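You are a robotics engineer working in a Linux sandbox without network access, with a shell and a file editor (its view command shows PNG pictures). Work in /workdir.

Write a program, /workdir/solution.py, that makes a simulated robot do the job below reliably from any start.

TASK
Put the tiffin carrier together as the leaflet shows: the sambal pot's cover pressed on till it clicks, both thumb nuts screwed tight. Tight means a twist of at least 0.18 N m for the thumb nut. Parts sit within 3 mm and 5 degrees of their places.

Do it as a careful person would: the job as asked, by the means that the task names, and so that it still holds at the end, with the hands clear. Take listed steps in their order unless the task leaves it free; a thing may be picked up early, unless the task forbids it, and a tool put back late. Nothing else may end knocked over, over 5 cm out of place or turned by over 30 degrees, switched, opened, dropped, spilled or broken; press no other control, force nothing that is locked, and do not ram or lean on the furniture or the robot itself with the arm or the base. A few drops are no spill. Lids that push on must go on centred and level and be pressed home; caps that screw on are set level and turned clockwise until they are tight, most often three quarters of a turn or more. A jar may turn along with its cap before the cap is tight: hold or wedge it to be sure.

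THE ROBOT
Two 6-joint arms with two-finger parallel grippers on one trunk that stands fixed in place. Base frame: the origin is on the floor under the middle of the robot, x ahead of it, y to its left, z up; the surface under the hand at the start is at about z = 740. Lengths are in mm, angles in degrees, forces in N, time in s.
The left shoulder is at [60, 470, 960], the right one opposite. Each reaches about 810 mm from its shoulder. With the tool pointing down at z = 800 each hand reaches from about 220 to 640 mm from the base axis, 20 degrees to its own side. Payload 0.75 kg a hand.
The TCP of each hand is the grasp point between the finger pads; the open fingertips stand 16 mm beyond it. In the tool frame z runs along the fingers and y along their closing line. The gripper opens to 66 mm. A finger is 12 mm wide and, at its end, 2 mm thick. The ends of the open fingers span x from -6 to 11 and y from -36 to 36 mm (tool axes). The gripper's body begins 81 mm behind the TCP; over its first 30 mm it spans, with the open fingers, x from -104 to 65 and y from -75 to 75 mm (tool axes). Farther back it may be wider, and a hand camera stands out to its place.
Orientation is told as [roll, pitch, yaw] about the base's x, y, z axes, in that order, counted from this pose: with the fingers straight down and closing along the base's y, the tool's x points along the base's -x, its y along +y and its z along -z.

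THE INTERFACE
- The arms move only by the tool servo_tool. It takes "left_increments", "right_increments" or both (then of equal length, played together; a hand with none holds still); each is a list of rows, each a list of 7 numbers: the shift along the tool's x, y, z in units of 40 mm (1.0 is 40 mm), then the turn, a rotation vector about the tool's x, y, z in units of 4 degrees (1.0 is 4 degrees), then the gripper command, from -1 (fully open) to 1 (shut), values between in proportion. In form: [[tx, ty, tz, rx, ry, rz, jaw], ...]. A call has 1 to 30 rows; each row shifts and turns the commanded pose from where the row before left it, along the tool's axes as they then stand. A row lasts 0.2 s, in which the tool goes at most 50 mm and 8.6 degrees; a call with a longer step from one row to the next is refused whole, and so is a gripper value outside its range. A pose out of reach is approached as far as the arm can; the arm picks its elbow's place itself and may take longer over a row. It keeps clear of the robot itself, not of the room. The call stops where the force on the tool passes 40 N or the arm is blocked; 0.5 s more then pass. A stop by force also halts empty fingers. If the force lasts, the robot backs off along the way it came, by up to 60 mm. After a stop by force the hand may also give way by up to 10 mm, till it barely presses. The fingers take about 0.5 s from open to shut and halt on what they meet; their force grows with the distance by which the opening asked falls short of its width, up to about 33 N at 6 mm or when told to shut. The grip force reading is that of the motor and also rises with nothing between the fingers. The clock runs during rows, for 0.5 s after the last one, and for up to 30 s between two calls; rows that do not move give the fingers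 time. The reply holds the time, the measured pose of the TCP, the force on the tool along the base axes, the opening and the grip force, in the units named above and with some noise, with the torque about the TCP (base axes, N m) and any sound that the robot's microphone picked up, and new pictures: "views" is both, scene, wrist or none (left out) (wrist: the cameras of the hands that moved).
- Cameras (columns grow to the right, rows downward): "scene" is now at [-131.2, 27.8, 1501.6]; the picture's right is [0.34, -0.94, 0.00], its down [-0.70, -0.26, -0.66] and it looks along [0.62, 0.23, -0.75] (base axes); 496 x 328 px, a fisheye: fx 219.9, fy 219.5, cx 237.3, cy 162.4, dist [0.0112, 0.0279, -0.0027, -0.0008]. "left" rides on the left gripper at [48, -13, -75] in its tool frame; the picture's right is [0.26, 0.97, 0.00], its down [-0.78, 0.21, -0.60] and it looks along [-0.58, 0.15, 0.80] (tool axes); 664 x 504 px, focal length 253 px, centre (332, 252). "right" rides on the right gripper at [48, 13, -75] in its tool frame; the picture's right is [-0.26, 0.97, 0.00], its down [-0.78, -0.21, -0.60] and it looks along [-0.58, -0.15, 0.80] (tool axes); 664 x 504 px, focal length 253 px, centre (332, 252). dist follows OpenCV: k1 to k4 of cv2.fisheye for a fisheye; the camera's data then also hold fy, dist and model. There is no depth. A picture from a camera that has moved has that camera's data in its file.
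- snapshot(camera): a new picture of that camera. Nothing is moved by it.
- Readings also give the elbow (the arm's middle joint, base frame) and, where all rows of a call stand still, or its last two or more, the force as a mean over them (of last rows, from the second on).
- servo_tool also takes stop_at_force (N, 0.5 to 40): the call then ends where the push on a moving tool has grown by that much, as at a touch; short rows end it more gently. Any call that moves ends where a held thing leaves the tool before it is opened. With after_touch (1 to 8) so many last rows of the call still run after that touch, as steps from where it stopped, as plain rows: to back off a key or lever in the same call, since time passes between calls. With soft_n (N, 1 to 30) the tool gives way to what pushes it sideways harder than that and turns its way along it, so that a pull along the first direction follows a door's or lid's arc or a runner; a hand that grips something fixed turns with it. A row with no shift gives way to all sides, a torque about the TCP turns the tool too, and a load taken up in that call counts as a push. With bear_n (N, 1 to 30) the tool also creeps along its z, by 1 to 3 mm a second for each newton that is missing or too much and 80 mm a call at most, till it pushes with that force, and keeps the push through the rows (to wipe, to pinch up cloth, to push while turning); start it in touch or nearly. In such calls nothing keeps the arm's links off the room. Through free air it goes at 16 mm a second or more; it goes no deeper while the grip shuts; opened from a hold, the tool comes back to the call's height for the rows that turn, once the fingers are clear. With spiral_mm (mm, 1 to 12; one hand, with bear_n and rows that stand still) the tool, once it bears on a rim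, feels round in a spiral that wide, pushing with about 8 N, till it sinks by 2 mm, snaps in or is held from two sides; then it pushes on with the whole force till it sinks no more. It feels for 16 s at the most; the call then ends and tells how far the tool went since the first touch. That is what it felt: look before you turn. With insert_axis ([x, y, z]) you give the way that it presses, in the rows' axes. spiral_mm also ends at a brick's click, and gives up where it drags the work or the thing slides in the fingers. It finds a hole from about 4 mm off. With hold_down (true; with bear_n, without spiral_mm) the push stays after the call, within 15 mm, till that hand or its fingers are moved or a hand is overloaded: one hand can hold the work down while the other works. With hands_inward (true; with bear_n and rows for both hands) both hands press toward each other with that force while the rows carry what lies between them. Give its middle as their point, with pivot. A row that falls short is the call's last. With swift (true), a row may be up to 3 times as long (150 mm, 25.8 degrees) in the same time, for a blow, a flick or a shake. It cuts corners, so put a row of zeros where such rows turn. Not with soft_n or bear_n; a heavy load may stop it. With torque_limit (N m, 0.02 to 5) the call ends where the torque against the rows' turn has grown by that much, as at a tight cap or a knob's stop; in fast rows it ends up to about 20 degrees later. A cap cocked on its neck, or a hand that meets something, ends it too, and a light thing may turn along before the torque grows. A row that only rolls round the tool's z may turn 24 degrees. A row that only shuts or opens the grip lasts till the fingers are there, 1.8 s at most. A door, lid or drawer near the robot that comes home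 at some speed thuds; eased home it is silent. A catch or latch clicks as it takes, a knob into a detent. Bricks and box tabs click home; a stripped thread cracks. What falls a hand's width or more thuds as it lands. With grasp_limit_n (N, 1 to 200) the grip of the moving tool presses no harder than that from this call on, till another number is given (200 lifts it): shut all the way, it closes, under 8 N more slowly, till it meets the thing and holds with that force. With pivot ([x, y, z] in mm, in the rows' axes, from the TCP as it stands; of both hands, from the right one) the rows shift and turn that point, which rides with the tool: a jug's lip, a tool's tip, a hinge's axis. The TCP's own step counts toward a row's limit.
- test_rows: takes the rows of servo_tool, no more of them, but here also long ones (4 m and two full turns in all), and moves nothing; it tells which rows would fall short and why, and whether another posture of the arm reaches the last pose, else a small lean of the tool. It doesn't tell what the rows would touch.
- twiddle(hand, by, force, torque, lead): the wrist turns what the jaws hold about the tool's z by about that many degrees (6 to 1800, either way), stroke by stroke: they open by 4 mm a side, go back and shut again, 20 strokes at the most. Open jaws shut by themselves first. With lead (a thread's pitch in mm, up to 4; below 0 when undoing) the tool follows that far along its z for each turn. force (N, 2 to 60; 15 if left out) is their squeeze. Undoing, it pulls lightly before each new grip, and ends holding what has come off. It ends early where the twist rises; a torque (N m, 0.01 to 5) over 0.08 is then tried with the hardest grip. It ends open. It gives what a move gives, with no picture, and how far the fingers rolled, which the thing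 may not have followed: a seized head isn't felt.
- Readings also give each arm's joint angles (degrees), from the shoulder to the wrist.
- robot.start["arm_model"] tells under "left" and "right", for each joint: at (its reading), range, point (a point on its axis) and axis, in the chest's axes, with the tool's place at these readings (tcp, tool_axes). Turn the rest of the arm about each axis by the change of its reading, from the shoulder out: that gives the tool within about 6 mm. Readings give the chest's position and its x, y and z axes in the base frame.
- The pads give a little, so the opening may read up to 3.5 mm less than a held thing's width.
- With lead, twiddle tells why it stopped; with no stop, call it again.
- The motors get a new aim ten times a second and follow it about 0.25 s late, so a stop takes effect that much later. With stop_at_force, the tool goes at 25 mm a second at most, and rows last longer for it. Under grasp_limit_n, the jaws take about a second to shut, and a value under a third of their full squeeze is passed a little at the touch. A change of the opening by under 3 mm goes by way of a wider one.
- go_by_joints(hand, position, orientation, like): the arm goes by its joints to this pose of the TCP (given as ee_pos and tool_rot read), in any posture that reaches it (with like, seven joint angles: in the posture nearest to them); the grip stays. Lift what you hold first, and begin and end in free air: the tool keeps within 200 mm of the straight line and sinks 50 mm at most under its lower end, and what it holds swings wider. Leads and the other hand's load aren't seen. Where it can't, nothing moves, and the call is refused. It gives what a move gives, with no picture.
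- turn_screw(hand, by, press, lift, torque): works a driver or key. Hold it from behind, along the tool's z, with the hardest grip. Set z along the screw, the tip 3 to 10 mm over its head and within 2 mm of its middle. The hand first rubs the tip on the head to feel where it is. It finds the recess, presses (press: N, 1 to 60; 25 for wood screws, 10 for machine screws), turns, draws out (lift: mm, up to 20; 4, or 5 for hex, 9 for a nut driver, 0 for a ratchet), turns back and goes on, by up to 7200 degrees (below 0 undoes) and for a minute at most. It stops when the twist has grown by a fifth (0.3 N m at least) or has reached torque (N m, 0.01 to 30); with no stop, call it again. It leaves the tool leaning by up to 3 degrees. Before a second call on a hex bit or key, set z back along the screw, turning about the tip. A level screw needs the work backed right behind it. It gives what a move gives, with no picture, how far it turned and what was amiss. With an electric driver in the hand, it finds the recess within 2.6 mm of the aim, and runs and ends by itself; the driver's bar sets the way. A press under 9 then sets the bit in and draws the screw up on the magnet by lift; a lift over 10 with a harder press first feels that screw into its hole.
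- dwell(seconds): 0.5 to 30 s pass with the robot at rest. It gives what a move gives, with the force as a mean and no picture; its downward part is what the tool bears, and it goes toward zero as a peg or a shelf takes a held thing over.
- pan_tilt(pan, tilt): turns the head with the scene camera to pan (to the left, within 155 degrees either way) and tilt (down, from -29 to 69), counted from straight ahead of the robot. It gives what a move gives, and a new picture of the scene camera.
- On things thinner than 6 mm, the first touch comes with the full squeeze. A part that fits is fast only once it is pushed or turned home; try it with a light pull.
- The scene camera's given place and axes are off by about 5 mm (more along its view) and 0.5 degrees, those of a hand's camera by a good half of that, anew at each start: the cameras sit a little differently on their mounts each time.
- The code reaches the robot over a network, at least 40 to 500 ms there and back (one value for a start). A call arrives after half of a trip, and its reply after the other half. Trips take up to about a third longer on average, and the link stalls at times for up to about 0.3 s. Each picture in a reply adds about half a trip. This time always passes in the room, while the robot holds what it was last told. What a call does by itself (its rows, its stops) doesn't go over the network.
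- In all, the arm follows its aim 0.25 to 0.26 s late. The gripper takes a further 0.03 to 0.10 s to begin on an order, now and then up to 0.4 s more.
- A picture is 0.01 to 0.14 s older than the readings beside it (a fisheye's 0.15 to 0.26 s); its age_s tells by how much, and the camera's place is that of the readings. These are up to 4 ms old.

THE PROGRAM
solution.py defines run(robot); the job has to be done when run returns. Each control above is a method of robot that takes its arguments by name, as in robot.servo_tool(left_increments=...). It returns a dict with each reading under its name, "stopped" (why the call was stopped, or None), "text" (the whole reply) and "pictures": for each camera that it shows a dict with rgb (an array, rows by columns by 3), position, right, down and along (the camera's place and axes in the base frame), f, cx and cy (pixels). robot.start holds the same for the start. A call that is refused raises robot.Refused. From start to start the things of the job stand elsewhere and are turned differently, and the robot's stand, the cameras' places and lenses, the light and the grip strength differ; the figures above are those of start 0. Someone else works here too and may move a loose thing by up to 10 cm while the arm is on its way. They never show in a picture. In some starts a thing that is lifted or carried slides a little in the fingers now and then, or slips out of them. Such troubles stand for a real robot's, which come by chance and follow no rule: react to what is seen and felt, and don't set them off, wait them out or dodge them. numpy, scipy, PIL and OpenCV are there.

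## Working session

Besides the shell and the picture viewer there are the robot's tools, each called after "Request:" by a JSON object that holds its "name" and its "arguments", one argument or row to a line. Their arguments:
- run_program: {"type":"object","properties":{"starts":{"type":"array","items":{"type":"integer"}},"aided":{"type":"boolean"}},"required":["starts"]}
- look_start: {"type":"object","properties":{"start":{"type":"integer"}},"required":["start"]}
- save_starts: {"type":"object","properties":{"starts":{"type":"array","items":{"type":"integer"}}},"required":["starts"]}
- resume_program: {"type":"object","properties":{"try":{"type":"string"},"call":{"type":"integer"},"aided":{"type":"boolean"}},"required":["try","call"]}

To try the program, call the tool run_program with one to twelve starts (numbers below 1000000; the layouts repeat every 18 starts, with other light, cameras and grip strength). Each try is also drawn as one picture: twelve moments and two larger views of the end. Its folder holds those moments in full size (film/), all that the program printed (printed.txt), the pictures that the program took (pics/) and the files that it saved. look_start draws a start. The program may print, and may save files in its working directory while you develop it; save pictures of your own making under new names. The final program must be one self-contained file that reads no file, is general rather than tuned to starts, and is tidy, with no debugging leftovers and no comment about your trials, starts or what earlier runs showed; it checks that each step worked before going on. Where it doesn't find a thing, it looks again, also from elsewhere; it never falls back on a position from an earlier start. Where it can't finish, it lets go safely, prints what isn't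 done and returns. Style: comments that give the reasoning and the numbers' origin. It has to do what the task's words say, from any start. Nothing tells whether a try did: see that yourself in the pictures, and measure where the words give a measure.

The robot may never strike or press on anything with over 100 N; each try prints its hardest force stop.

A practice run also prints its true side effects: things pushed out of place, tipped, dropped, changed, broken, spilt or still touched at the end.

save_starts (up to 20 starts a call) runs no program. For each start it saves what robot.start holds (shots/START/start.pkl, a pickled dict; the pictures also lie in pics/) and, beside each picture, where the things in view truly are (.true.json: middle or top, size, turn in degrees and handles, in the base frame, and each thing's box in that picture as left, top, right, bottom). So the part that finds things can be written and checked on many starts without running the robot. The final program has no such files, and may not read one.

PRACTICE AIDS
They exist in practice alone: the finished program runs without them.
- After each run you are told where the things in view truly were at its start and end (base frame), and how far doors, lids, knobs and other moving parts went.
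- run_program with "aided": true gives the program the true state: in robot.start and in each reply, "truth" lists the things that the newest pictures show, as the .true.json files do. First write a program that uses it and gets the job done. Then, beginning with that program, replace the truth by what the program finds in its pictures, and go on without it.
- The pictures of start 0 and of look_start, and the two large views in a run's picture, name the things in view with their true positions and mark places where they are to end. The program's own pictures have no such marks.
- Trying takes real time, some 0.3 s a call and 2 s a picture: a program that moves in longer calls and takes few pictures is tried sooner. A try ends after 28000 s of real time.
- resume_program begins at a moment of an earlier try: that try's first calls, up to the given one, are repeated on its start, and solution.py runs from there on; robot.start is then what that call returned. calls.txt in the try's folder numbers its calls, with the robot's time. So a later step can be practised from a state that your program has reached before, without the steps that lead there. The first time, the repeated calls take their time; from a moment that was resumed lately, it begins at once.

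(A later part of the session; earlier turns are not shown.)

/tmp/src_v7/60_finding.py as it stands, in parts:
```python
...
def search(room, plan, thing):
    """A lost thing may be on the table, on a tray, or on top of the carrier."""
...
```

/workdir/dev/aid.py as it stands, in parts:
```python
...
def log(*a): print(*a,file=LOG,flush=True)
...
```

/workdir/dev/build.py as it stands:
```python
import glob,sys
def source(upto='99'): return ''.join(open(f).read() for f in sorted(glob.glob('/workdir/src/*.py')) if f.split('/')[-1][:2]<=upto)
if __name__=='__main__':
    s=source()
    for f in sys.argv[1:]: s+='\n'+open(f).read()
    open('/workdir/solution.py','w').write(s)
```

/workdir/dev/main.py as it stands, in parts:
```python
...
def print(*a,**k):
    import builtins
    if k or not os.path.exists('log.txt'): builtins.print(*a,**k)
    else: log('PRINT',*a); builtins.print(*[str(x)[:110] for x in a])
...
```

```bash
cd /workdir; for s in 47 50 53 40 37 52; do echo == $s; grep -n "^PRINT Trouble" runs/023_start$s/log.txt | cut -c1-200; done; for s in 47 50; do echo == $s;  grep -B7 "^TEXT.*left the tool" runs/023_start$s/log.txt | cut -c1-170; done
```

```text
== 47
439:PRINT Trouble with fitting the pink tiffin tier: the pink tiffin tier does not sit in its place
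642:PRINT Trouble with fitting the sambal pot: the left arm was stopped: stopped in row 5 (left hand): the held thing left the tool; the commanded pose is now the measured one
== 50
193:PRINT Trouble with setting up the frame: the thumb nut is not to be seen where it should be
306:PRINT Trouble with setting up the frame: the right arm was stopped: stopped in row 1 (left hand): the held thing left the tool; the commanded pose is now the measured one
== 53
217:PRINT Trouble with setting up the frame: the sambal pot is not to be seen where it should be
1351:PRINT Trouble with starting the second nut: the thumb nut does not go into its place
== 40
199:PRINT Trouble with setting up the frame: the thumb nut is not to be seen where it should be
== 37
201:PRINT Trouble with setting up the frame: the sambal pot is not to be seen where it should be
== 52
519:PRINT Trouble with fitting the tiffin lid: the tiffin lid is not to be seen where it should be
== 47
fetch sambal pot left [ 0.  0. 24.] 0.0
   view left blur 2.89 -> 1.46 stays
   look 116 left sambal pot match 1.00 share 1.00 [ 0.6   0.04 -1.39 -0.1  -0.07  0.04] sd 3.0
  measured blur 0.94 true [499.0, 361.0, 759.0] yaw -172.0 tilt 0 | est [505.6 361.3 758.9] yaw -74.8 tilt 0.0
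   look 117 left sambal pot match 1.00 share 1.00 [ 0.18 -0.01 -1.53 -0.08  0.01 -0.02] sd 1.0
pick sambal pot left miss [-0.06 -0.34 -0.97  0.12  0.19 -0.11] [-14.  37.   2.  -0.  51.  61.]
   width 42.5 32.6
TEXT 466 ['stopped in row 5 (left hand): the held thing left the tool; the commanded pose is now the measured one']
== 50
   view left blur 2.85 -> 1.41 stays
   look 44 left thumb nut match 0.89 share 1.00 [ 1.03 -0.13  0.6  -0.1   0.09  0.03] sd 3.0
  measured blur 0.90 true [325.0, -45.0, 748.0] yaw 18.0 tilt 0 | est [323.3 -45.8 747.9] yaw -68.2 tilt 0.0
   look 45 left thumb nut match 0.90 share 1.00 [-0.29  0.01  0.33 -0.21 -0.07  0.04] sd 1.0
pick thumb nut left miss [ 0.05 -0.52  0.64 -0.17  0.07 -0.17] [-62.  50. -19.  -2.  45.   7.]
   width 24.8 32.7
   view right blur 3.31 -> 2.70 moves
TEXT 153 ['stopped in row 1 (left hand): the held thing left the tool; the commanded pose is now the measured one']
```

```bash
cd /workdir; sed -n 385,426p runs/023_start47/log.txt | cut -c1-170
```

```text
  measured blur 0.59 true [323.0, 16.0, 886.0] yaw -155.0 tilt 0 | est [328.6  16.4 885.3] yaw -155.0 tilt 0.7 true [324.0, 16.0, 816.0] yaw 25.0 tilt 0 | est [329.9  16.
   SEEN [ 1.13  0.84 -5.35  1.13  0.3  -5.54]
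   MAKE WAY
   lower [ -0.39   0.07 -11.03  -0.22  -0.04  -0.31] [0.8, 1.2, 2.9] 2.5
   lower [-0.73  0.07 -1.01 -0.36  0.23  0.01] [0.8, -0.1, 2.3] 2.3
   lower [-0.58 -0.2  -0.45 -0.49  0.06 -0.18] [-2.1, -3.0, 5.8] 2.3
   in hand at [-0.41  0.6   0.13 -0.41  0.16  0.77]
   view right blur 3.96 -> 0.65 moves
   look 72 right yellow tiffin tier match 0.00 share 0.01  sd 2.5
   look 72 right yellow tiffin tier match 0.00 share 0.01  sd 2.5
   look 72 right tiffin frame match 0.74 share 0.28 [-0.04  1.41  0.43  0.22  0.32  0.29] sd 2.4
   look 72 right pink tiffin tier match 0.77 share 0.64 [-4.28 -3.07  2.55 -3.26  3.91  0.59] sd 3.5
   view right blur 0.44 -> 0.38 moves
   look 73 right yellow tiffin tier match 0.75 share 0.18 [-0.23  0.37  1.44  0.43  0.06  0.28] sd 1.4
   look 73 right tiffin frame match 0.78 share 0.29 [ 0.23  0.58 -0.45 -0.01 -0.2   0.34] sd 0.9
   look 73 right pink tiffin tier match 0.79 share 0.65 [ 0.04 -0.25 -0.14 -0.32 -0.02 -0.11] sd 0.6
  measured blur 0.32 true [325.0, 19.0, 865.0] yaw -154.0 tilt 5 | est [330.7  19.3 863.8] yaw -154.3 tilt 5.2 true [324.0, 16.0, 824.0] yaw -155.0 tilt 0 | est [329.3  1
SEAT pink tiffin tier [-4.23 -3.29  2.27 -3.28  4.05  0.44] true [325.0, 19.0, 865.0] yaw -154.0 tilt 5 | est [330.7  19.3 863.8] yaw -154.3 tilt 5.2
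   view right blur 3.96 -> 0.48 stays
   look 74 right yellow tiffin tier match 0.81 share 0.08 [-0.64 -0.44 -0.16 -0.35  0.57 -0.15] sd 2.5
   look 74 right tiffin frame match 0.81 share 0.27 [-0.64 -0.17  0.05  0.05  0.16  0.25] sd 1.0
   look 74 right pink tiffin tier match 0.77 share 0.64 [-4.08 -3.92  2.46 -3.94  4.02  0.29] sd 3.5
   view right blur 0.42 -> 0.39 moves
   look 75 right yellow tiffin tier match 0.91 share 0.21 [ 0.05 -0.52  0.52 -0.04 -0.52 -0.66] sd 1.2
   look 75 right tiffin frame match 0.72 share 0.29 [-0.34 -0.34 -0.01 -0.23  0.11 -0.19] sd 0.7
   look 75 right pink tiffin tier match 0.82 share 0.66 [ 0.06  1.37 -0.51  0.97  0.33  0.16] sd 0.6
   view left blur 0.33 -> 0.33 stays
   look 76 left yellow tiffin tier match 0.00 share 0.00  sd 1.6
   look 76 left yellow tiffin tier match 0.00 share 0.00  sd 1.6
   look 76 left tiffin frame match 0.93 share 0.15 [-1.43  0.38 -0.14  0.03 -0.05  0.11] sd 1.7
   look 76 left pink tiffin tier match 0.00 share 0.00  sd 0.7
   look 76 left pink tiffin tier match 0.00 share 0.00  sd 0.7
   view right blur 0.32 -> 0.32 moves
   look 77 right yellow tiffin tier match 0.00 share 0.00  sd 1.0
   look 77 right yellow tiffin tier match 0.00 share 0.00  sd 1.0
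   look 77 right tiffin frame match 0.85 share 0.24 [ 0.09 -0.9  -0.36 -0.26  0.11 -0.06] sd 1.1
   look 77 right pink tiffin tier match 0.80 share 0.53 [-0.14  0.68  0.01  0.49  0.09 -0.06] sd 0.6
   view right blur 0.27 -> 0.28 moves
   look 78 right yellow tiffin tier match 0.90 share 0.10 [-0.89  0.93  0.43 -0.    0.02  0.11] sd 1.0
   look 78 right tiffin frame match 0.86 share 0.28 [ 0.16  0.4  -0.49 -0.   -0.16 -0.01] sd 0.7
   look 78 right pink tiffin tier match 0.86 share 0.67 [-0.23  0.52  0.06  0.46  0.11 -0.23] sd 0.5
  measured blur 0.23 true [325.0, 19.0, 865.0] yaw -154.0 tilt 5 | est [330.7  18.5 863.4] yaw -154.3 tilt 5.1 true [324.0, 16.0, 824.0] yaw -155.0 tilt 0 | est [329.5  1
```

```bash
cd /workdir; sed -n 1130,1340p runs/023_start53/log.txt | grep "fetch\|pick\|ARM\|SEEN\|measured\|settled" | cut -c1-230 | head -50; for s in 37 38 40 47 48 49 50 52 53 58; do echo $s $(awk '/^fetch/{if(n)printf "%s:%d ",nm,c; nm=$2$3; n=1; c=0} /ARM/{c++} END{printf "%s:%d",nm,c}' runs/023_start$s/log.txt | sed 's/tiffin//g;s/sambal//g;s/thumb//g'); done
```

```text
   settled [-0.54  0.02  1.16 -0.1   0.04  0.  ]
   ARM [-0.42 -0.53 -3.81]
  measured blur 0.56 true [271.0, 30.0, 918.0] yaw -25.0 tilt 1 | est [268.2  29.5 917.4] yaw 33.8 tilt 0.3 true [327.0, 64.0, 894.0] yaw 34.0 tilt 0 | est [323.7  64.  893.3] yaw -146.5 tilt 0.3
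   SEEN [2.55 1.43 0.64]
   settled [ 0.44  0.13  2.42  0.21 -0.   -0.17]
   ARM [-1.16  0.43 -1.96]
   settled [ 0.12  0.11 -0.46  0.07 -0.1  -0.01]
   ARM [-1.56  0.12 -1.61]
   settled [-0.42  0.29 -0.58 -0.11  0.06  0.24]
   ARM [-2.16 -1.48 -4.31]
  measured blur 0.31 true [270.0, 27.0, 915.0] yaw -26.0 tilt 1 | est [267.2  26.4 915.4] yaw 33.7 tilt 0.5 true [327.0, 64.0, 894.0] yaw 34.0 tilt 0 | est [323.9  63.4 893.3] yaw -146.5 tilt 0.2
   SEEN [ 0.14 -0.01 -1.39]
   settled [ 0.16 -0.05 -2.26 -0.38  0.14 -0.08]
   ARM [-0.95 -0.4  -3.16]
  measured blur 0.58 true [270.0, 28.0, 916.0] yaw -26.0 tilt 1 | est [267.3  24.7 915.2] yaw 33.6 tilt 0.5 true [327.0, 64.0, 894.0] yaw 34.0 tilt 0 | est [323.5  63.6 893.2] yaw -146.9 tilt 0.2
   SEEN [-0.41 -2.34 -1.5 ]
   settled [-0.56 -0.13 -0.88  0.2  -0.24 -0.09]
   ARM [-0.31 -0.87 -1.2 ]
37 frame:0 green:1 tierdivider:1 yellow:1 pink:1 pot:1 pot:1 lid:1 handle:1 nut:1 nut:5
38 frame:0 green:1 tierdivider:1 yellow:1 pink:1 pot:1 pot:1 lid:1 handle:1 nut:3 nut:5
40 frame:0 green:1 tierdivider:1 yellow:1 pink:1 pot:1 pot:2 lid:1 handle:1 nut:2 nut:2
47 frame:0 green:1 tierdivider:1 yellow:1 pink:1 pink:1 pot:0 pot:1 pot:1 lid:1 handle:1 nut:1 nut:7
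48 frame:0 green:1 tierdivider:1 yellow:1 pink:1 pot:1 pot:1 lid:1 handle:1 nut:1 nut:4
49 frame:0 green:1 tierdivider:1 yellow:1 pink:1 pot:1 pot:1 lid:2 handle:2 nut:3 nut:1
50 frame:0 green:1 tierdivider:1 yellow:1 pink:1 pot:1 pot:1 lid:1 handle:1 nut:4 nut:2
52 frame:0 green:1 tierdivider:1 yellow:1 pink:1 pot:1 pot:1 lid:0 lid:1 handle:1 nut:2 nut:1
53 frame:0 green:1 tierdivider:1 yellow:1 pink:1 pot:1 pot:1 lid:1 handle:1 nut:1 nut:12 nut:1
58 frame:0 green:1 tierdivider:1 yellow:1 pink:1 pot:1 pot:1 lid:1 handle:1 nut:2 nut:2
```

```bash
cd /workdir; cat > /tmp/seat.py <<'E'
import glob,re,numpy as np,collections,sys
D=collections.defaultdict(list)
for f in sorted(glob.glob('/workdir/runs/02[2-9]_*/log.txt')):
    for l in open(f):
        m=re.match(r'SEAT (.*?) \[(.*?)\](.*)',l)
        if m:
            v=np.array(m[2].split(),float); t=re.search(r'true.*?tilt (\d+)',m[3]); D[m[1]].append((f.split('/')[-2],v,int(t[1]) if t else -1))
np.set_printoptions(precision=1,suppress=True,linewidth=200)
for k,v in D.items():
    A=np.array([x[1] for x in v]); xy=np.hypot(A[:,0],A[:,1]); tl=np.hypot(A[:,3],A[:,4])
    print(k,len(A),'xy',np.sort(xy)[-4:],'z',np.sort(A[:,2])[[0,1,-3,-2,-1]],'tilt',np.sort(tl)[-4:],'true tilt',sorted(x[2] for x in v)[-4:])
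E
python3 /tmp/seat.py; grep -n "^SEAT sambal pot \|^aside\|^fetch" runs/023_start47/log.txt | cut -c1-150; n=$(grep -n "^TEXT 153" runs/023_start50/log.txt | cut -d: -f1); grep "tray true" runs/023_start50/log.txt | cut -c1-130;  grep -n "^aside\|^fetch\|^pick\|^PRINT\|^site" runs/023_start50/log.txt | cut -c1-150 | head -24
```

```text
green tiffin tier 25 xy [1.3 1.6 1.9 2.3] z [-1.5 -0.9  0.2  1.   2.1] tilt [0.6 0.7 0.7 0.8] true tilt [0, 0, 0, 0]
tier divider 24 xy [1.4 1.5 2.3 2.7] z [-1.  -0.4  1.4  1.6  1.6] tilt [1.4 2.  3.1 4.1] true tilt [0, 0, 0, 0]
yellow tiffin tier 23 xy [1.2 1.3 1.3 1.5] z [-1.  -0.9  0.5  0.6  1.2] tilt [0.4 0.4 0.7 1. ] true tilt [0, 0, 0, 0]
pink tiffin tier 27 xy [4.9 5.1 5.4 5.5] z [-0.8 -0.8  1.9  2.2  2.3] tilt [4.9 5.  5.1 5.2] true tilt [5, 5, 5, 5]
sambal pot 23 xy [1.  1.  1.1 1.3] z [-0.2 -0.1  0.3  0.3  0.4] tilt [1.  1.1 1.9 2. ] true tilt [0, 0, 0, 0]
sambal pot cover 46 xy [1.4 1.6 1.6 1.7] z [-0.6 -0.6  0.3  0.4  0.9] tilt [1.4 1.5 1.5 2.2] true tilt [0, 0, 0, 0]
tiffin lid 23 xy [1.2 1.3 1.3 1.3] z [-1.2 -1.  -0.2 -0.   0.2] tilt [0.3 0.4 0.5 0.6] true tilt [0, 0, 0, 0]
tiffin handle 21 xy [0.9 1.  1.  1.2] z [-0.2 -0.2  0.3  0.4  0.5] tilt [0.4 0.5 0.6 0.6] true tilt [0, 0, 0, 0]
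thumb nut 42 xy [0.8 0.9 0.9 1. ] z [-0.8 -0.7  0.4  0.7  0.7] tilt [1.6 1.7 1.8 2. ] true tilt [0, 0, 0, 0]
160:aside sambal pot cover [ 475. -285.  744.] right
178:fetch tiffin frame left [ 69.   0. 110.] 1.2500000000000002
198:fetch green tiffin tier left [28.3  45.29 36.  ] 1.6
248:fetch tier divider left [-16.   0.  26.] 1.8900000000000001
292:fetch yellow tiffin tier left [ 0.  53.4 36. ] 0.0
351:fetch pink tiffin tier right [ 0.  53.4 36. ] 0.0
545:fetch pink tiffin tier right [11.1  52.23 36.  ] 0.6
601:aside sambal pot [505. 360. 744.] left
620:fetch sambal pot left [ 0.  0. 24.] 0.0
702:fetch sambal pot left [ 0.  0. 24.] 0.0
737:SEAT sambal pot [ 0.26 -0.29  0.29 -0.12 -0.11 -0.06] true [323.0, 16.0, 857.0] yaw 152.0 tilt 0 | est [328.7  17.3 856.7] yaw -34.8 tilt 0.2
740:fetch sambal pot cover right [0. 0. 5.] 0.0
795:SEAT sambal pot cover [-0.15  0.46 -0.21 -0.29  0.5   0.17] true [323.0, 17.0, 871.0] yaw 154.0 tilt 0 | est [328.4  16.8 870.2] yaw -34.5 tilt 0.
807:SEAT sambal pot cover [-0.22  0.31 -0.21 -0.15 -0.52  0.  ] true [323.0, 17.0, 870.0] yaw 154.0 tilt 0 | est [327.8  17.7 869.1] yaw -34.8 tilt 0.
810:fetch tiffin lid right [ 0.  0. 18.] 0.0
874:fetch tiffin handle right [ 0.  0. 40.] 1.25
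932:fetch thumb nut right [ 0.  0. 11.] 0.0
1022:fetch thumb nut left [ 0.  0. 11.] 0.0
  tray true [435.0, -344.0, 745.0] yaw -90.0 tilt 0 | est [ 432.5 -340.   747. ] yaw 0.0 tilt 0.0 
  tray true [427.0, 260.0, 747.0] yaw -93.0 tilt 0 | est [425. 260. 747.] yaw -3.0 tilt 0.0 
  tray true [435.0, -344.0, 745.0] yaw -90.0 tilt 0 | est [ 432.5 -340.   747. ] yaw 0.0 tilt 0.0 
  tray true [427.0, 260.0, 747.0] yaw -93.0 tilt 0 | est [425. 260. 747.] yaw -3.0 tilt 0.0 
  tray true [435.0, -344.0, 745.0] yaw -90.0 tilt 0 | est [ 432.5 -340.   747. ] yaw 0.0 tilt 0.0 
  tray true [439.0, 250.0, 747.0] yaw -93.0 tilt 0 | est [425. 260. 747.] yaw -3.0 tilt 0.0 
159:site [330.   0. 740.] 35.0 ['thumb nut']
160:aside thumb nut [400. 255. 744.] left
193:PRINT Trouble with setting up the frame: the thumb nut is not to be seen where it should be
282:site [330.   0. 740.] 35.0 ['thumb nut']
283:aside thumb nut [400. 255. 744.] left
288:pick thumb nut left miss [ 0.05 -0.52  0.64 -0.17  0.07 -0.17] [-62.  50. -19.  -2.  45.   7.]
306:PRINT Trouble with setting up the frame: the right arm was stopped: stopped in row 1 (left hand): the held thing left the tool; the commanded pose
412:site [330.   0. 740.] 35.0 ['thumb nut']
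413:aside thumb nut [400. 255. 744.] left
418:pick thumb nut left miss [-0.31 -0.68 -0.73 -0.06  0.26  0.1 ] [-64.  49. -18.   2.  44.  -5.]
432:fetch tiffin frame right [ 69.   0. 110.] 1.2246467991473532e-16
437:pick tiffin frame right miss [ 0.15 -0.09 -0.37 -0.11 -0.01 -0.24] [ 40.  49. -38.   0.  80.  14.]
452:fetch green tiffin tier left [28.3  45.29 36.  ] 1.6
457:pick green tiffin tier left miss [ 0.23 -0.08  0.56  0.11  0.11 -0.15] [-30.  13.  43.  -1.  34.  22.]
503:fetch tier divider left [-16.   0.  26.] 1.8900000000000001
508:pick tier divider left miss [ 0.74  0.69  0.48 -0.01 -0.14  0.38] [-52.  26.  24.  21.  32. -65.]
550:fetch yellow tiffin tier left [ 0.  53.4 36. ] 0.0
555:pick yellow tiffin tier left miss [ 0.04  0.05 -0.79  0.1   0.14  0.15] [-28.  37.  -0.  -0.  54.  70.]
610:fetch pink tiffin tier right [ 0.  53.4 36. ] 0.0
615:pick pink tiffin tier right miss [-0.42  1.01  0.07  0.35 -0.17  0.24] [26. 22. 27. -1. 42. 27.]
667:fetch sambal pot left [ 0.  0. 24.] 0.0
672:pick sambal pot left miss [-0.42 -0.25  0.79 -0.1  -0.04 -0.22] [-38.  63. -50.  -0.  77.  56.]
706:fetch sambal pot cover right [0. 0. 5.] 1.25
711:pick sambal pot cover right miss [ 0.99 -0.4  -0.72  0.05 -0.06  0.08] [ 13.  62. -44.  -2.  57.   8.]
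```

```bash
cd /workdir; grep -l "SEAT pink.*true.*tilt 5 |" runs/02*/log.txt; cat > /tmp/f.py <<'E'
import re,sys
run,a,b=sys.argv[1],int(sys.argv[2]),int(sys.argv[3])
for l in open(f'/workdir/runs/{run}/text.txt'):
    n=int(l.split()[0])
    if a<=n<=b and 'snapshot' not in l[:20]:
        g=lambda k:(re.search(k+r': (\[.*?\]|[\d.]+)',l) or [0,''])[1].replace(',','')
        print(n,l.split()[1][:5],g('t'),*[' %s %s F%s w%s'%(s[0],g(s+'_ee_pos'),g(s+'_wrist_force'),g(s+'_grip_width')) for s in (sys.argv[4:] or ('left','right'))])
E
python3 /tmp/f.py 023_start50 140 168; sed -n 288,296p runs/023_start50/log.txt | cut -c1-150
```

```text
runs/023_start47/log.txt
140 servo 340.1  l [310.5 400.3 1025.3] F[2.1 -1.8 -0.3] w66.0  r [312.3 -403.8 1025.9] F[3.7 2.5 1.5] w66.0
141 servo 360.9  l [309.9 400.3 1025.7] F[-0.3 -0.7 0.5] w66.0  r [311.1 -405.0 1025.5] F[1.1 1.3 0.1] w66.0
142 servo 366.3  l [319.6 -44.3 854.2] F[-5.6 10.6 2.1] w66.0  r [311.1 -405.2 1025.6] F[0.7 1.3 -0.2] w66.0
143 servo 367.6  l [323.3 -44.6 831.8] F[-0.6 -1.6 3.8] w66.0  r [311.0 -405.2 1025.6] F[1.3 0.5 -0.1] w66.0
144 servo 368.8  l [321.4 -44.5 831.3] F[2.9 -3.9 -3.2] w66.0  r [311.0 -405.2 1025.6] F[1.3 1.3 0.2] w66.0
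146 servo 371.1  l [321.5 -44.0 831.1] F[2.9 -3.4 -4.1] w46.0  r [311.0 -405.3 1025.6] F[0.4 1.3 0.5] w66.0
147 servo 372.7  l [322.4 -46.7 785.9] F[1.0 -2.8 2.4] w46.0  r [311.0 -405.3 1025.6] F[0.5 1.9 -0.1] w66.0
149 servo 374.8  l [322.0 -46.6 764.9] F[-4.2 10.5 3.0] w46.0  r [311.0 -405.4 1025.6] F[1.0 0.8 0.1] w66.0
150 servo 376.4  l [321.9 -47.4 764.9] F[-5.0 10.9 2.7] w24.8  r [311.0 -405.4 1025.7] F[0.5 0.6 0.6] w66.0
151 servo 378.2  l [322.5 -47.5 781.2] F[2.3 -4.2 -5.4] w24.8  r [311.0 -405.4 1025.7] F[0.8 0.8 -0.2] w66.0
152 servo 380.1  l [322.0 -46.4 826.6] F[1.5 0.0 -4.0] w14.5  r [311.0 -405.5 1025.7] F[0.0 0.7 -0.2] w66.0
153 servo 382.0  l [322.7 -47.0 827.5] F[2.1 -1.6 1.2] w0.0  r [309.9 -404.2 1022.6] F[-0.7 0.1 -2.7] w66.0
154 go_by 383.1  l [322.7 -47.0 827.4] F[1.2 -2.9 0.7] w0.0  r [309.4 -405.2 1022.9] F[-3.6 -1.0 -3.4] w66.0
155 go_by 384.1  l [322.9 -47.1 827.5] F[-1.2 1.9 -0.3] w0.0  r [309.5 -405.1 1023.1] F[-2.9 -1.0 -2.5] w66.0
156 go_by 385.1  l [323.0 -47.4 827.6] F[0.2 1.1 -0.9] w0.0  r [309.6 -405.1 1023.3] F[-1.6 0.0 -1.9] w66.0
157 servo 386.5  l [323.3 -48.2 851.7] F[1.2 -2.9 -4.7] w0.0  r [309.7 -405.0 1023.4] F[-1.8 0.2 -1.6] w66.0
158 servo 388.0  l [323.4 -48.6 875.3] F[0.4 0.3 -4.9] w0.0  r [309.5 -404.8 1023.5] F[-2.5 0.1 -2.7] w66.0
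159 servo 392.9  l [401.7 248.0 864.8] F[6.8 -5.4 -1.0] w0.0  r [309.9 -404.7 1023.9] F[-1.9 0.5 -0.7] w66.0
160 servo 394.3  l [400.0 249.2 813.6] F[0.5 -1.4 3.0] w0.0  r [310.1 -404.9 1024.2] F[-1.3 0.3 -1.2] w66.0
161 servo 395.6  l [399.6 249.0 813.0] F[-4.9 3.0 1.5] w0.0  r [310.2 -404.9 1024.2] F[-2.1 0.2 -1.1] w66.0
162 servo 409.5  l [400.7 249.4 813.1] F[-3.3 1.4 1.2] w0.0  r [303.7 65.2 891.1] F[-2.5 -7.9 2.1] w66.0
163 servo 410.7  l [400.8 249.4 813.1] F[-2.8 2.2 0.5] w0.0  r [279.6 80.9 878.2] F[-2.1 -7.9 3.3] w66.0
164 servo 412.3  l [400.9 249.4 813.1] F[-2.8 2.4 0.5] w0.0  r [281.2 157.7 881.8] F[-2.0 -12.3 2.0] w66.0
167 servo 415.8  l [401.1 249.4 813.1] F[-2.2 1.6 0.7] w0.0  r [299.0 138.8 884.6] F[2.9 11.3 -4.5] w66.0
pick thumb nut left miss [ 0.05 -0.52  0.64 -0.17  0.07 -0.17] [-62.  50. -19.  -2.  45.   7.]
   width 24.8 32.7
   view right blur 3.31 -> 2.70 moves
TEXT 153 ['stopped in row 1 (left hand): the held thing left the tool; the commanded pose is now the measured one']
TROUBLE setting up the frame 382.0 Traceback (most recent call last):
  File "solution.py", line 253, in follow
    self.play(commands, rest=1)
    ~~~~~~~~~^^^^^^^^^^^^^^^^^^
  File "solution.py", line 2368, in _p
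```

```bash
cd /workdir; python3 /tmp/f.py 023_start50 168 196; grep -n "tier tray" runs/023_start50/text.txt | head -2 | cut -c1-200; sed -n 306,330p runs/023_start50/log.txt | cut -c1-150
```

```text
169 servo 421.8  l [401.3 249.2 813.1] F[-2.1 0.6 1.0] w0.0  r [398.5 -311.9 1058.8] F[4.1 6.0 0.7] w66.0
170 servo 425.5  l [401.4 249.3 813.1] F[-1.2 1.3 1.0] w0.0  r [313.5 -404.6 1023.4] F[-0.2 0.0 -5.2] w66.0
171 servo 426.7  l [401.4 249.3 813.0] F[-1.5 0.9 0.7] w0.0  r [314.1 -405.1 1019.0] F[-5.1 -0.6 -2.7] w66.0
172 servo 427.9  l [401.5 249.3 813.0] F[-1.7 0.1 0.7] w0.0  r [313.9 -405.8 1023.5] F[0.7 -1.7 -3.4] w66.0
173 servo 433.1  l [395.9 286.3 813.1] F[-4.5 4.3 1.6] w0.0  r [314.5 -405.5 1024.9] F[2.2 -0.1 -1.8] w66.0
174 servo 434.7  l [395.5 287.7 799.6] F[-3.1 2.9 2.9] w0.0  r [314.6 -405.4 1025.1] F[1.1 0.0 -1.8] w66.0
175 servo 436.5  l [395.4 286.7 784.0] F[-1.1 0.1 3.3] w0.0  r [314.7 -405.3 1025.3] F[2.5 0.4 -2.0] w66.0
176 servo 438.3  l [395.3 287.4 769.2] F[-3.3 3.3 3.6] w0.0  r [314.5 -405.1 1025.6] F[1.6 -0.6 -0.6] w66.0
177 servo 440.1  l [395.2 287.8 761.0] F[-9.1 5.0 20.4] w0.0  r [314.6 -405.1 1025.8] F[2.5 -0.8 -1.1] w66.0
178 servo 441.6  l [396.8 287.4 761.2] F[-12.7 6.3 27.8] w0.0  r [314.6 -405.0 1025.9] F[1.6 0.7 -1.2] w66.0
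179 servo 443.2  l [397.0 287.3 761.2] F[-12.2 5.9 28.4] w0.0  r [314.7 -405.0 1026.1] F[2.1 -1.0 -1.5] w66.0
180 servo 445.0  l [397.3 287.2 761.1] F[-14.1 8.0 32.4] w0.0  r [315.0 -405.0 1026.2] F[1.6 -0.4 -1.1] w66.0
181 servo 446.3  l [397.7 286.6 761.8] F[-2.9 2.9 -0.1] w0.0  r [315.1 -405.0 1026.3] F[1.7 -0.4 -1.2] w66.0
182 servo 448.3  l [399.9 287.9 766.9] F[-3.2 1.5 8.2] w31.5  r [315.1 -404.9 1026.5] F[2.5 0.0 -1.0] w66.0
183 servo 450.4  l [400.2 287.7 837.6] F[-1.1 0.1 -5.1] w33.0  r [315.1 -404.9 1026.6] F[2.5 -0.6 -1.2] w66.0
184 servo 453.4  l [311.1 399.6 1026.2] F[5.8 -2.5 1.3] w33.0  r [315.2 -404.7 1026.8] F[1.1 -0.3 0.2] w66.0
185 servo 455.5  l [310.6 400.4 1025.8] F[0.4 1.5 -0.8] w66.0  r [315.2 -404.7 1026.9] F[1.9 -1.0 -0.9] w66.0
186 servo 457.1  l [306.7 321.0 998.9] F[-4.4 4.5 -3.5] w66.0  r [315.2 -404.7 1027.0] F[1.4 0.8 -0.5] w66.0
188 servo 459.8  l [472.8 319.1 1011.1] F[-6.9 1.6 -2.1] w66.0  r [315.3 -404.7 1027.1] F[1.5 -0.2 -0.7] w66.0
190 servo 465.0  l [431.7 391.4 999.7] F[8.2 -2.7 2.2] w66.0  r [315.2 -404.6 1027.3] F[1.7 -0.5 -0.7] w66.0
192 servo 468.6  l [434.1 308.4 992.1] F[8.2 -1.4 0.4] w66.0  r [315.3 -404.6 1027.4] F[1.9 0.3 -1.0] w66.0
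194 servo 471.2  l [412.5 173.5 1016.7] F[-7.8 4.4 -3.2] w66.0  r [315.3 -404.6 1027.5] F[0.4 0.6 -0.4] w66.0
196 servo 475.9  l [355.7 110.3 1016.9] F[7.0 -6.4 1.3] w66.0  r [315.3 -404.5 1027.7] F[0.3 0.4 -0.2] w66.0
PRINT Trouble with setting up the frame: the right arm was stopped: stopped in row 1 (left hand): the held thing left the tool; the commanded pose is 
   view right blur 7.50 -> 5.06 moves
   look 46 right thumb nut match 0.00 share 0.42  sd 9.2
   look 46 right thumb nut match 0.47 share 0.27 [-5.11  4.31 21.26 11.59  7.19  0.17] sd 9.2
   view left blur 7.50 -> 7.50 stays
   look 47 left thumb nut match 0.00 share 0.17  sd 9.2
   look 47 left thumb nut match 0.69 share 0.21 [-25.75 -27.78  42.01  -5.21  10.69  -2.07] sd 9.2
   view right blur 4.90 -> 2.42 moves
   look 48 right thumb nut match 0.35 share 0.97 [ 14.21  -7.46 -13.47  -9.57   5.05   0.1 ] sd 5.4
   look 48 right thumb nut match 0.60 share 1.00 [ 10.36 -10.38 -14.18 -18.32  10.69  -3.03] sd 5.4
  measured blur 1.16 true [317.0, 32.0, 748.0] yaw 20.0 tilt 0 | est [405.5 218.3 824.8] yaw 29.5 tilt 22.4
   lower [ -0.29   1.68 -59.64   0.36   0.16  -0.17] [-4.5, 4.3, 1.6] 0.0
   lower [  0.13   0.14 -45.83  -0.18  -0.16  -0.19] [-3.1, 2.9, 2.9] 0.0
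   lower [  0.29   1.11 -30.44   0.04  -0.24  -0.02] [-1.1, 0.1, 3.3] 0.0
   lower [  0.43   0.33 -15.64  -0.06  -0.25   0.13] [-3.3, 3.3, 3.6] 0.0
   lower [ 0.33 -0.23 -7.23 -0.56  0.22 -0.  ] [-9.1, 5.0, 20.4] 0.0
   lower [-1.49  0.1  -7.43 -0.68  0.93 -0.11] [-12.7, 6.3, 27.8] 0.0
   lower [-1.7   0.19 -7.41 -0.72  1.03 -0.11] [-12.2, 5.9, 28.4] 0.0
   lower [-2.12  0.27 -7.31 -0.73  1.02 -0.31] [-14.1, 8.0, 32.4] 0.0
search green tiffin tier
   place [341.84 357.14 742.88] mark 0.86 3
   look 49 left green tiffin tier match 0.85 share 1.00 [-7.86 -1.98  0.73 -0.05 -0.23 -2.5 ] sd 6.5
   look 51 left green tiffin tier match 0.88 share 0.70 [-0.02  0.21  0.77  0.04  0.06  0.02] sd 1.7
   look 54 left green tiffin tier match 0.96 share 0.63 [-0.55 -0.03 -1.1  -0.    0.08  0.02] sd 1.6
search yellow tiffin tier
```

```bash
cd /workdir; n=$(grep -n "right_wrist_force: \[-2.1, -3.0, 5.8\]" runs/023_start47/text.txt | head -1 | cut -d: -f2 | cut -d' ' -f1); echo $n; python3 /tmp/f.py 023_start47 $((n-3)) $((n+5)) right; grep "^$((n+1)) \|^$((n+2)) \|^$((n+3)) " runs/023_start47/text.txt | grep -o "right_tool_rot: [^|]*\|heard[^|]*"; sed -n 351,384p runs/023_start47/log.txt | grep -v "look\|view" | cut -c1-150
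```

```text
305
302 servo 630.5  r [342.3 -40.2 922.3] F[-2.4 -3.0 0.3] w2.5
303 servo 632.2  r [343.7 -39.7 909.0] F[0.8 1.2 2.9] w2.5
304 servo 633.7  r [343.5 -40.0 898.9] F[0.8 -0.1 2.3] w2.3
305 servo 634.8  r [343.7 -39.8 898.2] F[-2.1 -3.0 5.8] w2.3
306 servo 635.9  r [343.7 -39.8 898.2] F[1.3 4.0 -1.3] w2.3
307 servo 637.6  r [343.7 -39.7 898.3] F[-0.5 -1.0 0.4] w10.4
308 servo 639.5  r [343.4 -39.0 975.3] F[-0.3 -0.3 -4.2] w10.4
309 servo 644.4  r [300.2 24.4 924.5] F[-0.3 1.0 3.4] w10.4
right_tool_rot: [-3.4, -1.9, -159.8] 
right_tool_rot: [-3.4, -1.9, -159.8] 
right_tool_rot: [-3.7, -1.7, -159.4] 
fetch pink tiffin tier right [ 0.  53.4 36. ] 0.0
  measured blur 0.74 true [346.0, -225.0, 769.0] yaw -8.0 tilt 0 | est [ 352.9 -224.6  769.4] yaw -8.5 tilt 0.1
pick pink tiffin tier right miss [ 0.07  0.02  0.18  0.11 -0.29  0.21] [44. 30. 11.  0. 48. 53.]
   width 2.5 33.0
  measured blur 0.74 true [346.0, -225.0, 820.0] yaw -5.0 tilt 1 | est [ 353.1 -224.8  818.6] yaw -5.2 tilt 1.4
  measured blur 0.37 true [325.0, 14.0, 910.0] yaw -154.0 tilt 1 | est [331.7  14.3 909.4] yaw -154.5 tilt 1.0 true [323.0, 16.0, 824.0] yaw -155.0 ti
   settled [-0.19 -0.31  0.59  0.01  0.11  0.06]
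   entered [ 0.13 -0.04  5.38  0.38 -0.17  0.04]
   ARM [ 0.1  -0.14 -5.    0.11 -0.04 -5.76]
```

```bash
cd /workdir; python3 - <<'E'
import glob,re,collections
D=collections.defaultdict(list)
for f in glob.glob('/workdir/runs/02[1-9]_*/log.txt'):
    nm=None
    for l in open(f):
        m=re.match(r'pick (.*?) (left|right) miss',l)
        if m: nm=m[1]
        if l.startswith('   width') and nm: D[nm].append(float(l.split()[1]))
        if l.startswith('   lower') and nm: D[nm+' lower'].append(float(l.split()[-1]))
for k,v in sorted(D.items()): v=sorted(v); print(k,len(v),v[:3],v[-2:])
E
ls runs/023_start39/pics | sed -n '1,3p;$p'; ls runs/023_start39/pics | wc -l; cat dev/replay.py | cut -c1-220; cat dev/h.py | cut -c1-200
```

```text
green tiffin tier 36 [2.4, 2.4, 2.4] [2.9, 2.9]
green tiffin tier lower 311 [1.8, 1.8, 1.8] [2.9, 2.9]
pink tiffin tier 40 [2.3, 2.3, 2.4] [2.9, 2.9]
pink tiffin tier lower 100 [1.9, 1.9, 2.0] [2.9, 2.9]
sambal pot 49 [42.2, 42.3, 42.3] [42.9, 42.9]
sambal pot cover 40 [48.5, 48.6, 48.7] [52.1, 52.8]
sambal pot cover lower 25 [48.7, 48.7, 48.7] [49.4, 49.4]
sambal pot lower 101 [42.2, 42.3, 42.3] [42.9, 42.9]
thumb nut 91 [24.1, 24.1, 24.2] [25.2, 26.5]
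thumb nut lower 150 [0.0, 0.0, 0.0] [25.2, 25.2]
tier divider 37 [1.7, 1.7, 1.7] [2.1, 2.1]
tier divider lower 158 [1.7, 1.7, 1.7] [2.1, 2.1]
tiffin frame 36 [5.1, 5.1, 5.1] [5.5, 5.5]
tiffin frame lower 90 [5.1, 5.1, 5.2] [5.7, 5.7]
tiffin handle 27 [16.1, 16.3, 16.5] [16.8, 16.9]
tiffin handle lower 37 [15.6, 16.1, 16.1] [16.8, 16.9]
tiffin lid 32 [19.7, 19.7, 19.7] [20.0, 20.0]
tiffin lid lower 57 [19.7, 19.7, 19.7] [20.0, 20.0]
yellow tiffin tier 35 [2.3, 2.4, 2.4] [2.9, 3.0]
yellow tiffin tier lower 187 [1.7, 1.7, 1.7] [3.1, 3.1]
000_left.json
000_left.png
000_right.json
999_right.png
800
"""replay of recorded sightings"""
exec(open('/workdir/dev/h.py').read())
import json
KINDS.update(tray=TRAY,leaflet=LEAFLET)
def records(run,want):
    f=open(f'/workdir/runs/{run}/sights.pkl','rb'); seen=set()
    st=int(run.split('start')[1])
    files=[p for p in sorted(glob.glob(f'/workdir/runs/{run}/pics/*.png'),key=lambda p:int(p.split('/')[-1].split('_')[0])) if not p.split('/')[-1].startswith('000')]
    start=pickle.load(open(f'/workdir/shots/{st%18}/start.pkl','rb'))
    for side in('left','right'):
        j=json.load(open(f'/workdir/runs/{run}/pics/000_{side}.json')); start['pictures'][side]['f']=j.get('f',j.get('fx')); start['pictures'][side]['rgb']=cv2.imread(f'/workdir/runs/{run}/pics/000_{side}.png'); start['p
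    while True:
        try: r=pickle.load(f)
        except Exception: return
        if not want(r) or (r['n'],r['name']) in seen or r['n']>=len(files): continue
        seen.add((r['n'],r['name']))
        R=FakeRobot(start); arms=[Arm(R,s) for s in('left','right')]
        for a,(o,m),w in zip(arms,r['cal'],r['widths']): a.offset,a.mount,a.width=o,m,w
        a=arms[r['side']=='right']; arms[r['side']!='right'].reading=r['screen']; assert r['side'] in files[r['n']]
        P=Picture(a,dict(start['pictures'][a.side],rgb=cv2.imread(files[r['n']])[...,::-1].copy()),arms); P.reading,P.slip=r['reading'],r['slip']
        others=[]
        for n,T in r['others']: t=Thing(n,KINDS[n]); t.stay=Stay(T,spread(1,1)); others.append(t)
        yield r,P,others
def zoom(P,kind,T,others,hits=None,size=300,pad=8):
    u=P.project(apply(inverse(P.camera)@T,kind.points)); lo=np.maximum(u.min(0).astype(int)-pad,0); hi=np.minimum(u.max(0).astype(int)+pad,P.arm.size)
    S=size/(hi-lo).max(); im=cv2.resize(np.clip(developed(P),0,255).astype(np.uint8)[lo[1]:hi[1],lo[0]:hi[0]],None,fx=S,fy=S,interpolation=cv2.INTER_CUBIC); raw=im.copy()
    e,_=P.edges_of(kind,T,others); u=P.project(apply(inverse(P.camera)@T,e[:,:3]))
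    for k,x in enumerate((u-lo+.5)*S-.5): cv2.circle(im,tuple(int(v) for v in np.round(x*16)),22,(0,255,255) if hits is None or len(hits)!=len(u) or hits[k] else (255,0,255),-1,cv2.LINE_AA,4)
    return np.vstack([raw[::-1,::-1],im[::-1,::-1]])
"""dev harness"""
import sys,pickle,time,glob,os; sys.path.insert(0,'/workdir/dev')
import build; exec(build.source(os.environ.get('UPTO','99')))
log=print; keep=record=lambda *a:None
from mont import mont,plot
np.set_printoptions(precision=2, suppress=True, linewidth=170)
KINDS={'tiffin frame':FRAME,'green tiffin tier':SLOTTED_TIER,'yellow tiffin tier':PLAIN_TIER,'pink tiffin tier':SEATED_TIER,'tier divider':DIVIDER,'sambal pot':POT,'sambal pot cover':COVER,'tiffin lid
def truepose(t):
    n=t['name']; y=t['yaw']+(90 if n in('tier divider','black tier tray','black lid tray','tiffin leaflet') else 0)
    T=shift(*t['centre'][:2],t['centre'][2]-t['size'][2]/2 if t['tilt'] else t['foot_top_z'][0])@about(2,y)
    return T@shift(-96.5) if n=='tiffin leaflet' else T
class FakeRobot:
    def __init__(s,start): s.start=start
def loadsurvey(run):
    L=pickle.load(open(f'/workdir/runs/{run}/log.pkl','rb')); R=FakeRobot(L['start']); arms=[Arm(R,s) for s in('left','right')]; pics=[]; truth={}
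    for s in L['shots']:
        a=arms[s['side']=='right']; a.width=s['width']; pics.append(Picture(a,s['pic'],[]))
        for t in s['truth']: truth[(t['name'],tuple(np.round(np.array(t['centre'])/20)))]=t
    return arms,pics,list(truth.values())
def overlay(pic,items,others=(),size=400,pad=10,full=False,flip=True):
    U=[]
    for kind,T in items:
        e,_=pic.edges_of(kind,T,others); U.append(pic.project(apply(inverse(pic.camera)@T,e[:,:3])))
    u=np.vstack(U)
    if full or len(u)<3: lo,hi=np.array([0,0]),pic.arm.size
    else: lo=np.maximum(u.min(0).astype(int)-pad,0); hi=np.minimum(u.max(0).astype(int)+pad,pic.arm.size)
    S=size/(hi-lo).max(); im=cv2.resize((255*(pic.rgb[lo[1]:hi[1],lo[0]:hi[0]]/255.)**.7).astype(np.uint8),None,fx=S,fy=S,interpolation=cv2.INTER_CUBIC)
    for x in (u-lo+.5)*S-.5: cv2.circle(im,tuple(int(v) for v in np.round(x*16)),14,(255,0,255),-1,cv2.LINE_AA,4)
    return im[::-1,::-1] if flip else im
def loadroom(run,name='room.pkl'):
    D=pickle.load(open(f'/workdir/runs/{run}/{name}','rb')); room=Room(FakeRobot(D['start']))
    for a,(o,m) in zip(room.arms,D['cal']): a.offset,a.mount=o,m
    for n,T in D['things']:
        th=Thing(n,KINDS[n]); th.stay=Stay(T,spread(1,1)); room.things.append(th)
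    for p in D['pics']:
        a=room.arms[p['side']=='right']; o=a.other; a.width=p['width'] if p['tag']!='hand' else 66; o.width=p['width']; o.reading=p['screens'][0][1]
        P=Picture.__new__(Picture); View.__init__(P,a,p['reading'],room.arms); P.rgb=p['rgb']; P.sightings=[]; P.slip=p['slip']; P.tag=p['tag']; P.shelve(); room.pictures.append(P)
    return room
def named(room,key): return [t for t in room.things if t.name.endswith(key)]
def crop(pic,th,size=400,pad=8,dots=True):
    u=pic.project(apply(inverse(pic.camera)@th.pose,th.kind.points))
    lo=np.maximum(u.min(0).astype(int)-pad,0); hi=np.minimum(u.max(0).astype(int)+pad,pic.arm.size)
    S=size/(hi-lo).max(); im=cv2.resize((255*(pic.rgb[lo[1]:hi[1],lo[0]:hi[0]]/255.)**.6).astype(np.uint8),None,fx=S,fy=S,interpolation=cv2.INTER_CUBIC)
    if dots:
        e,_=pic.edges_of(th.kind,th.pose,[]); u=pic.project(apply(inverse(pic.camera)@th.pose,e[:,:3]))
        for x in (u-lo+.5)*S-.5: cv2.circle(im,tuple(int(v) for v in np.round(x*16)),16,(0,255,255),-1,cv2.LINE_AA,4)
    return im[::-1,::-1]
def wire(im,pic,T,body,S=1,col=(0,255,255)):
    for c in body.corners:
        P=apply(inverse(pic.camera)@T,c)
        for i in range(8):
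            for b in (1,2,4):
                if not i&b:
                    L=P[i]+(P[i|b]-P[i])*np.linspace(0,1,12)[:,None]; L=L[L[:,2]>5]
                    if len(L)>1: cv2.polylines(im,[np.round(((pic.project(L)+.5)*S-.5)*16).astype(np.int32)],False,col,1,cv2.LINE_AA,4)
```

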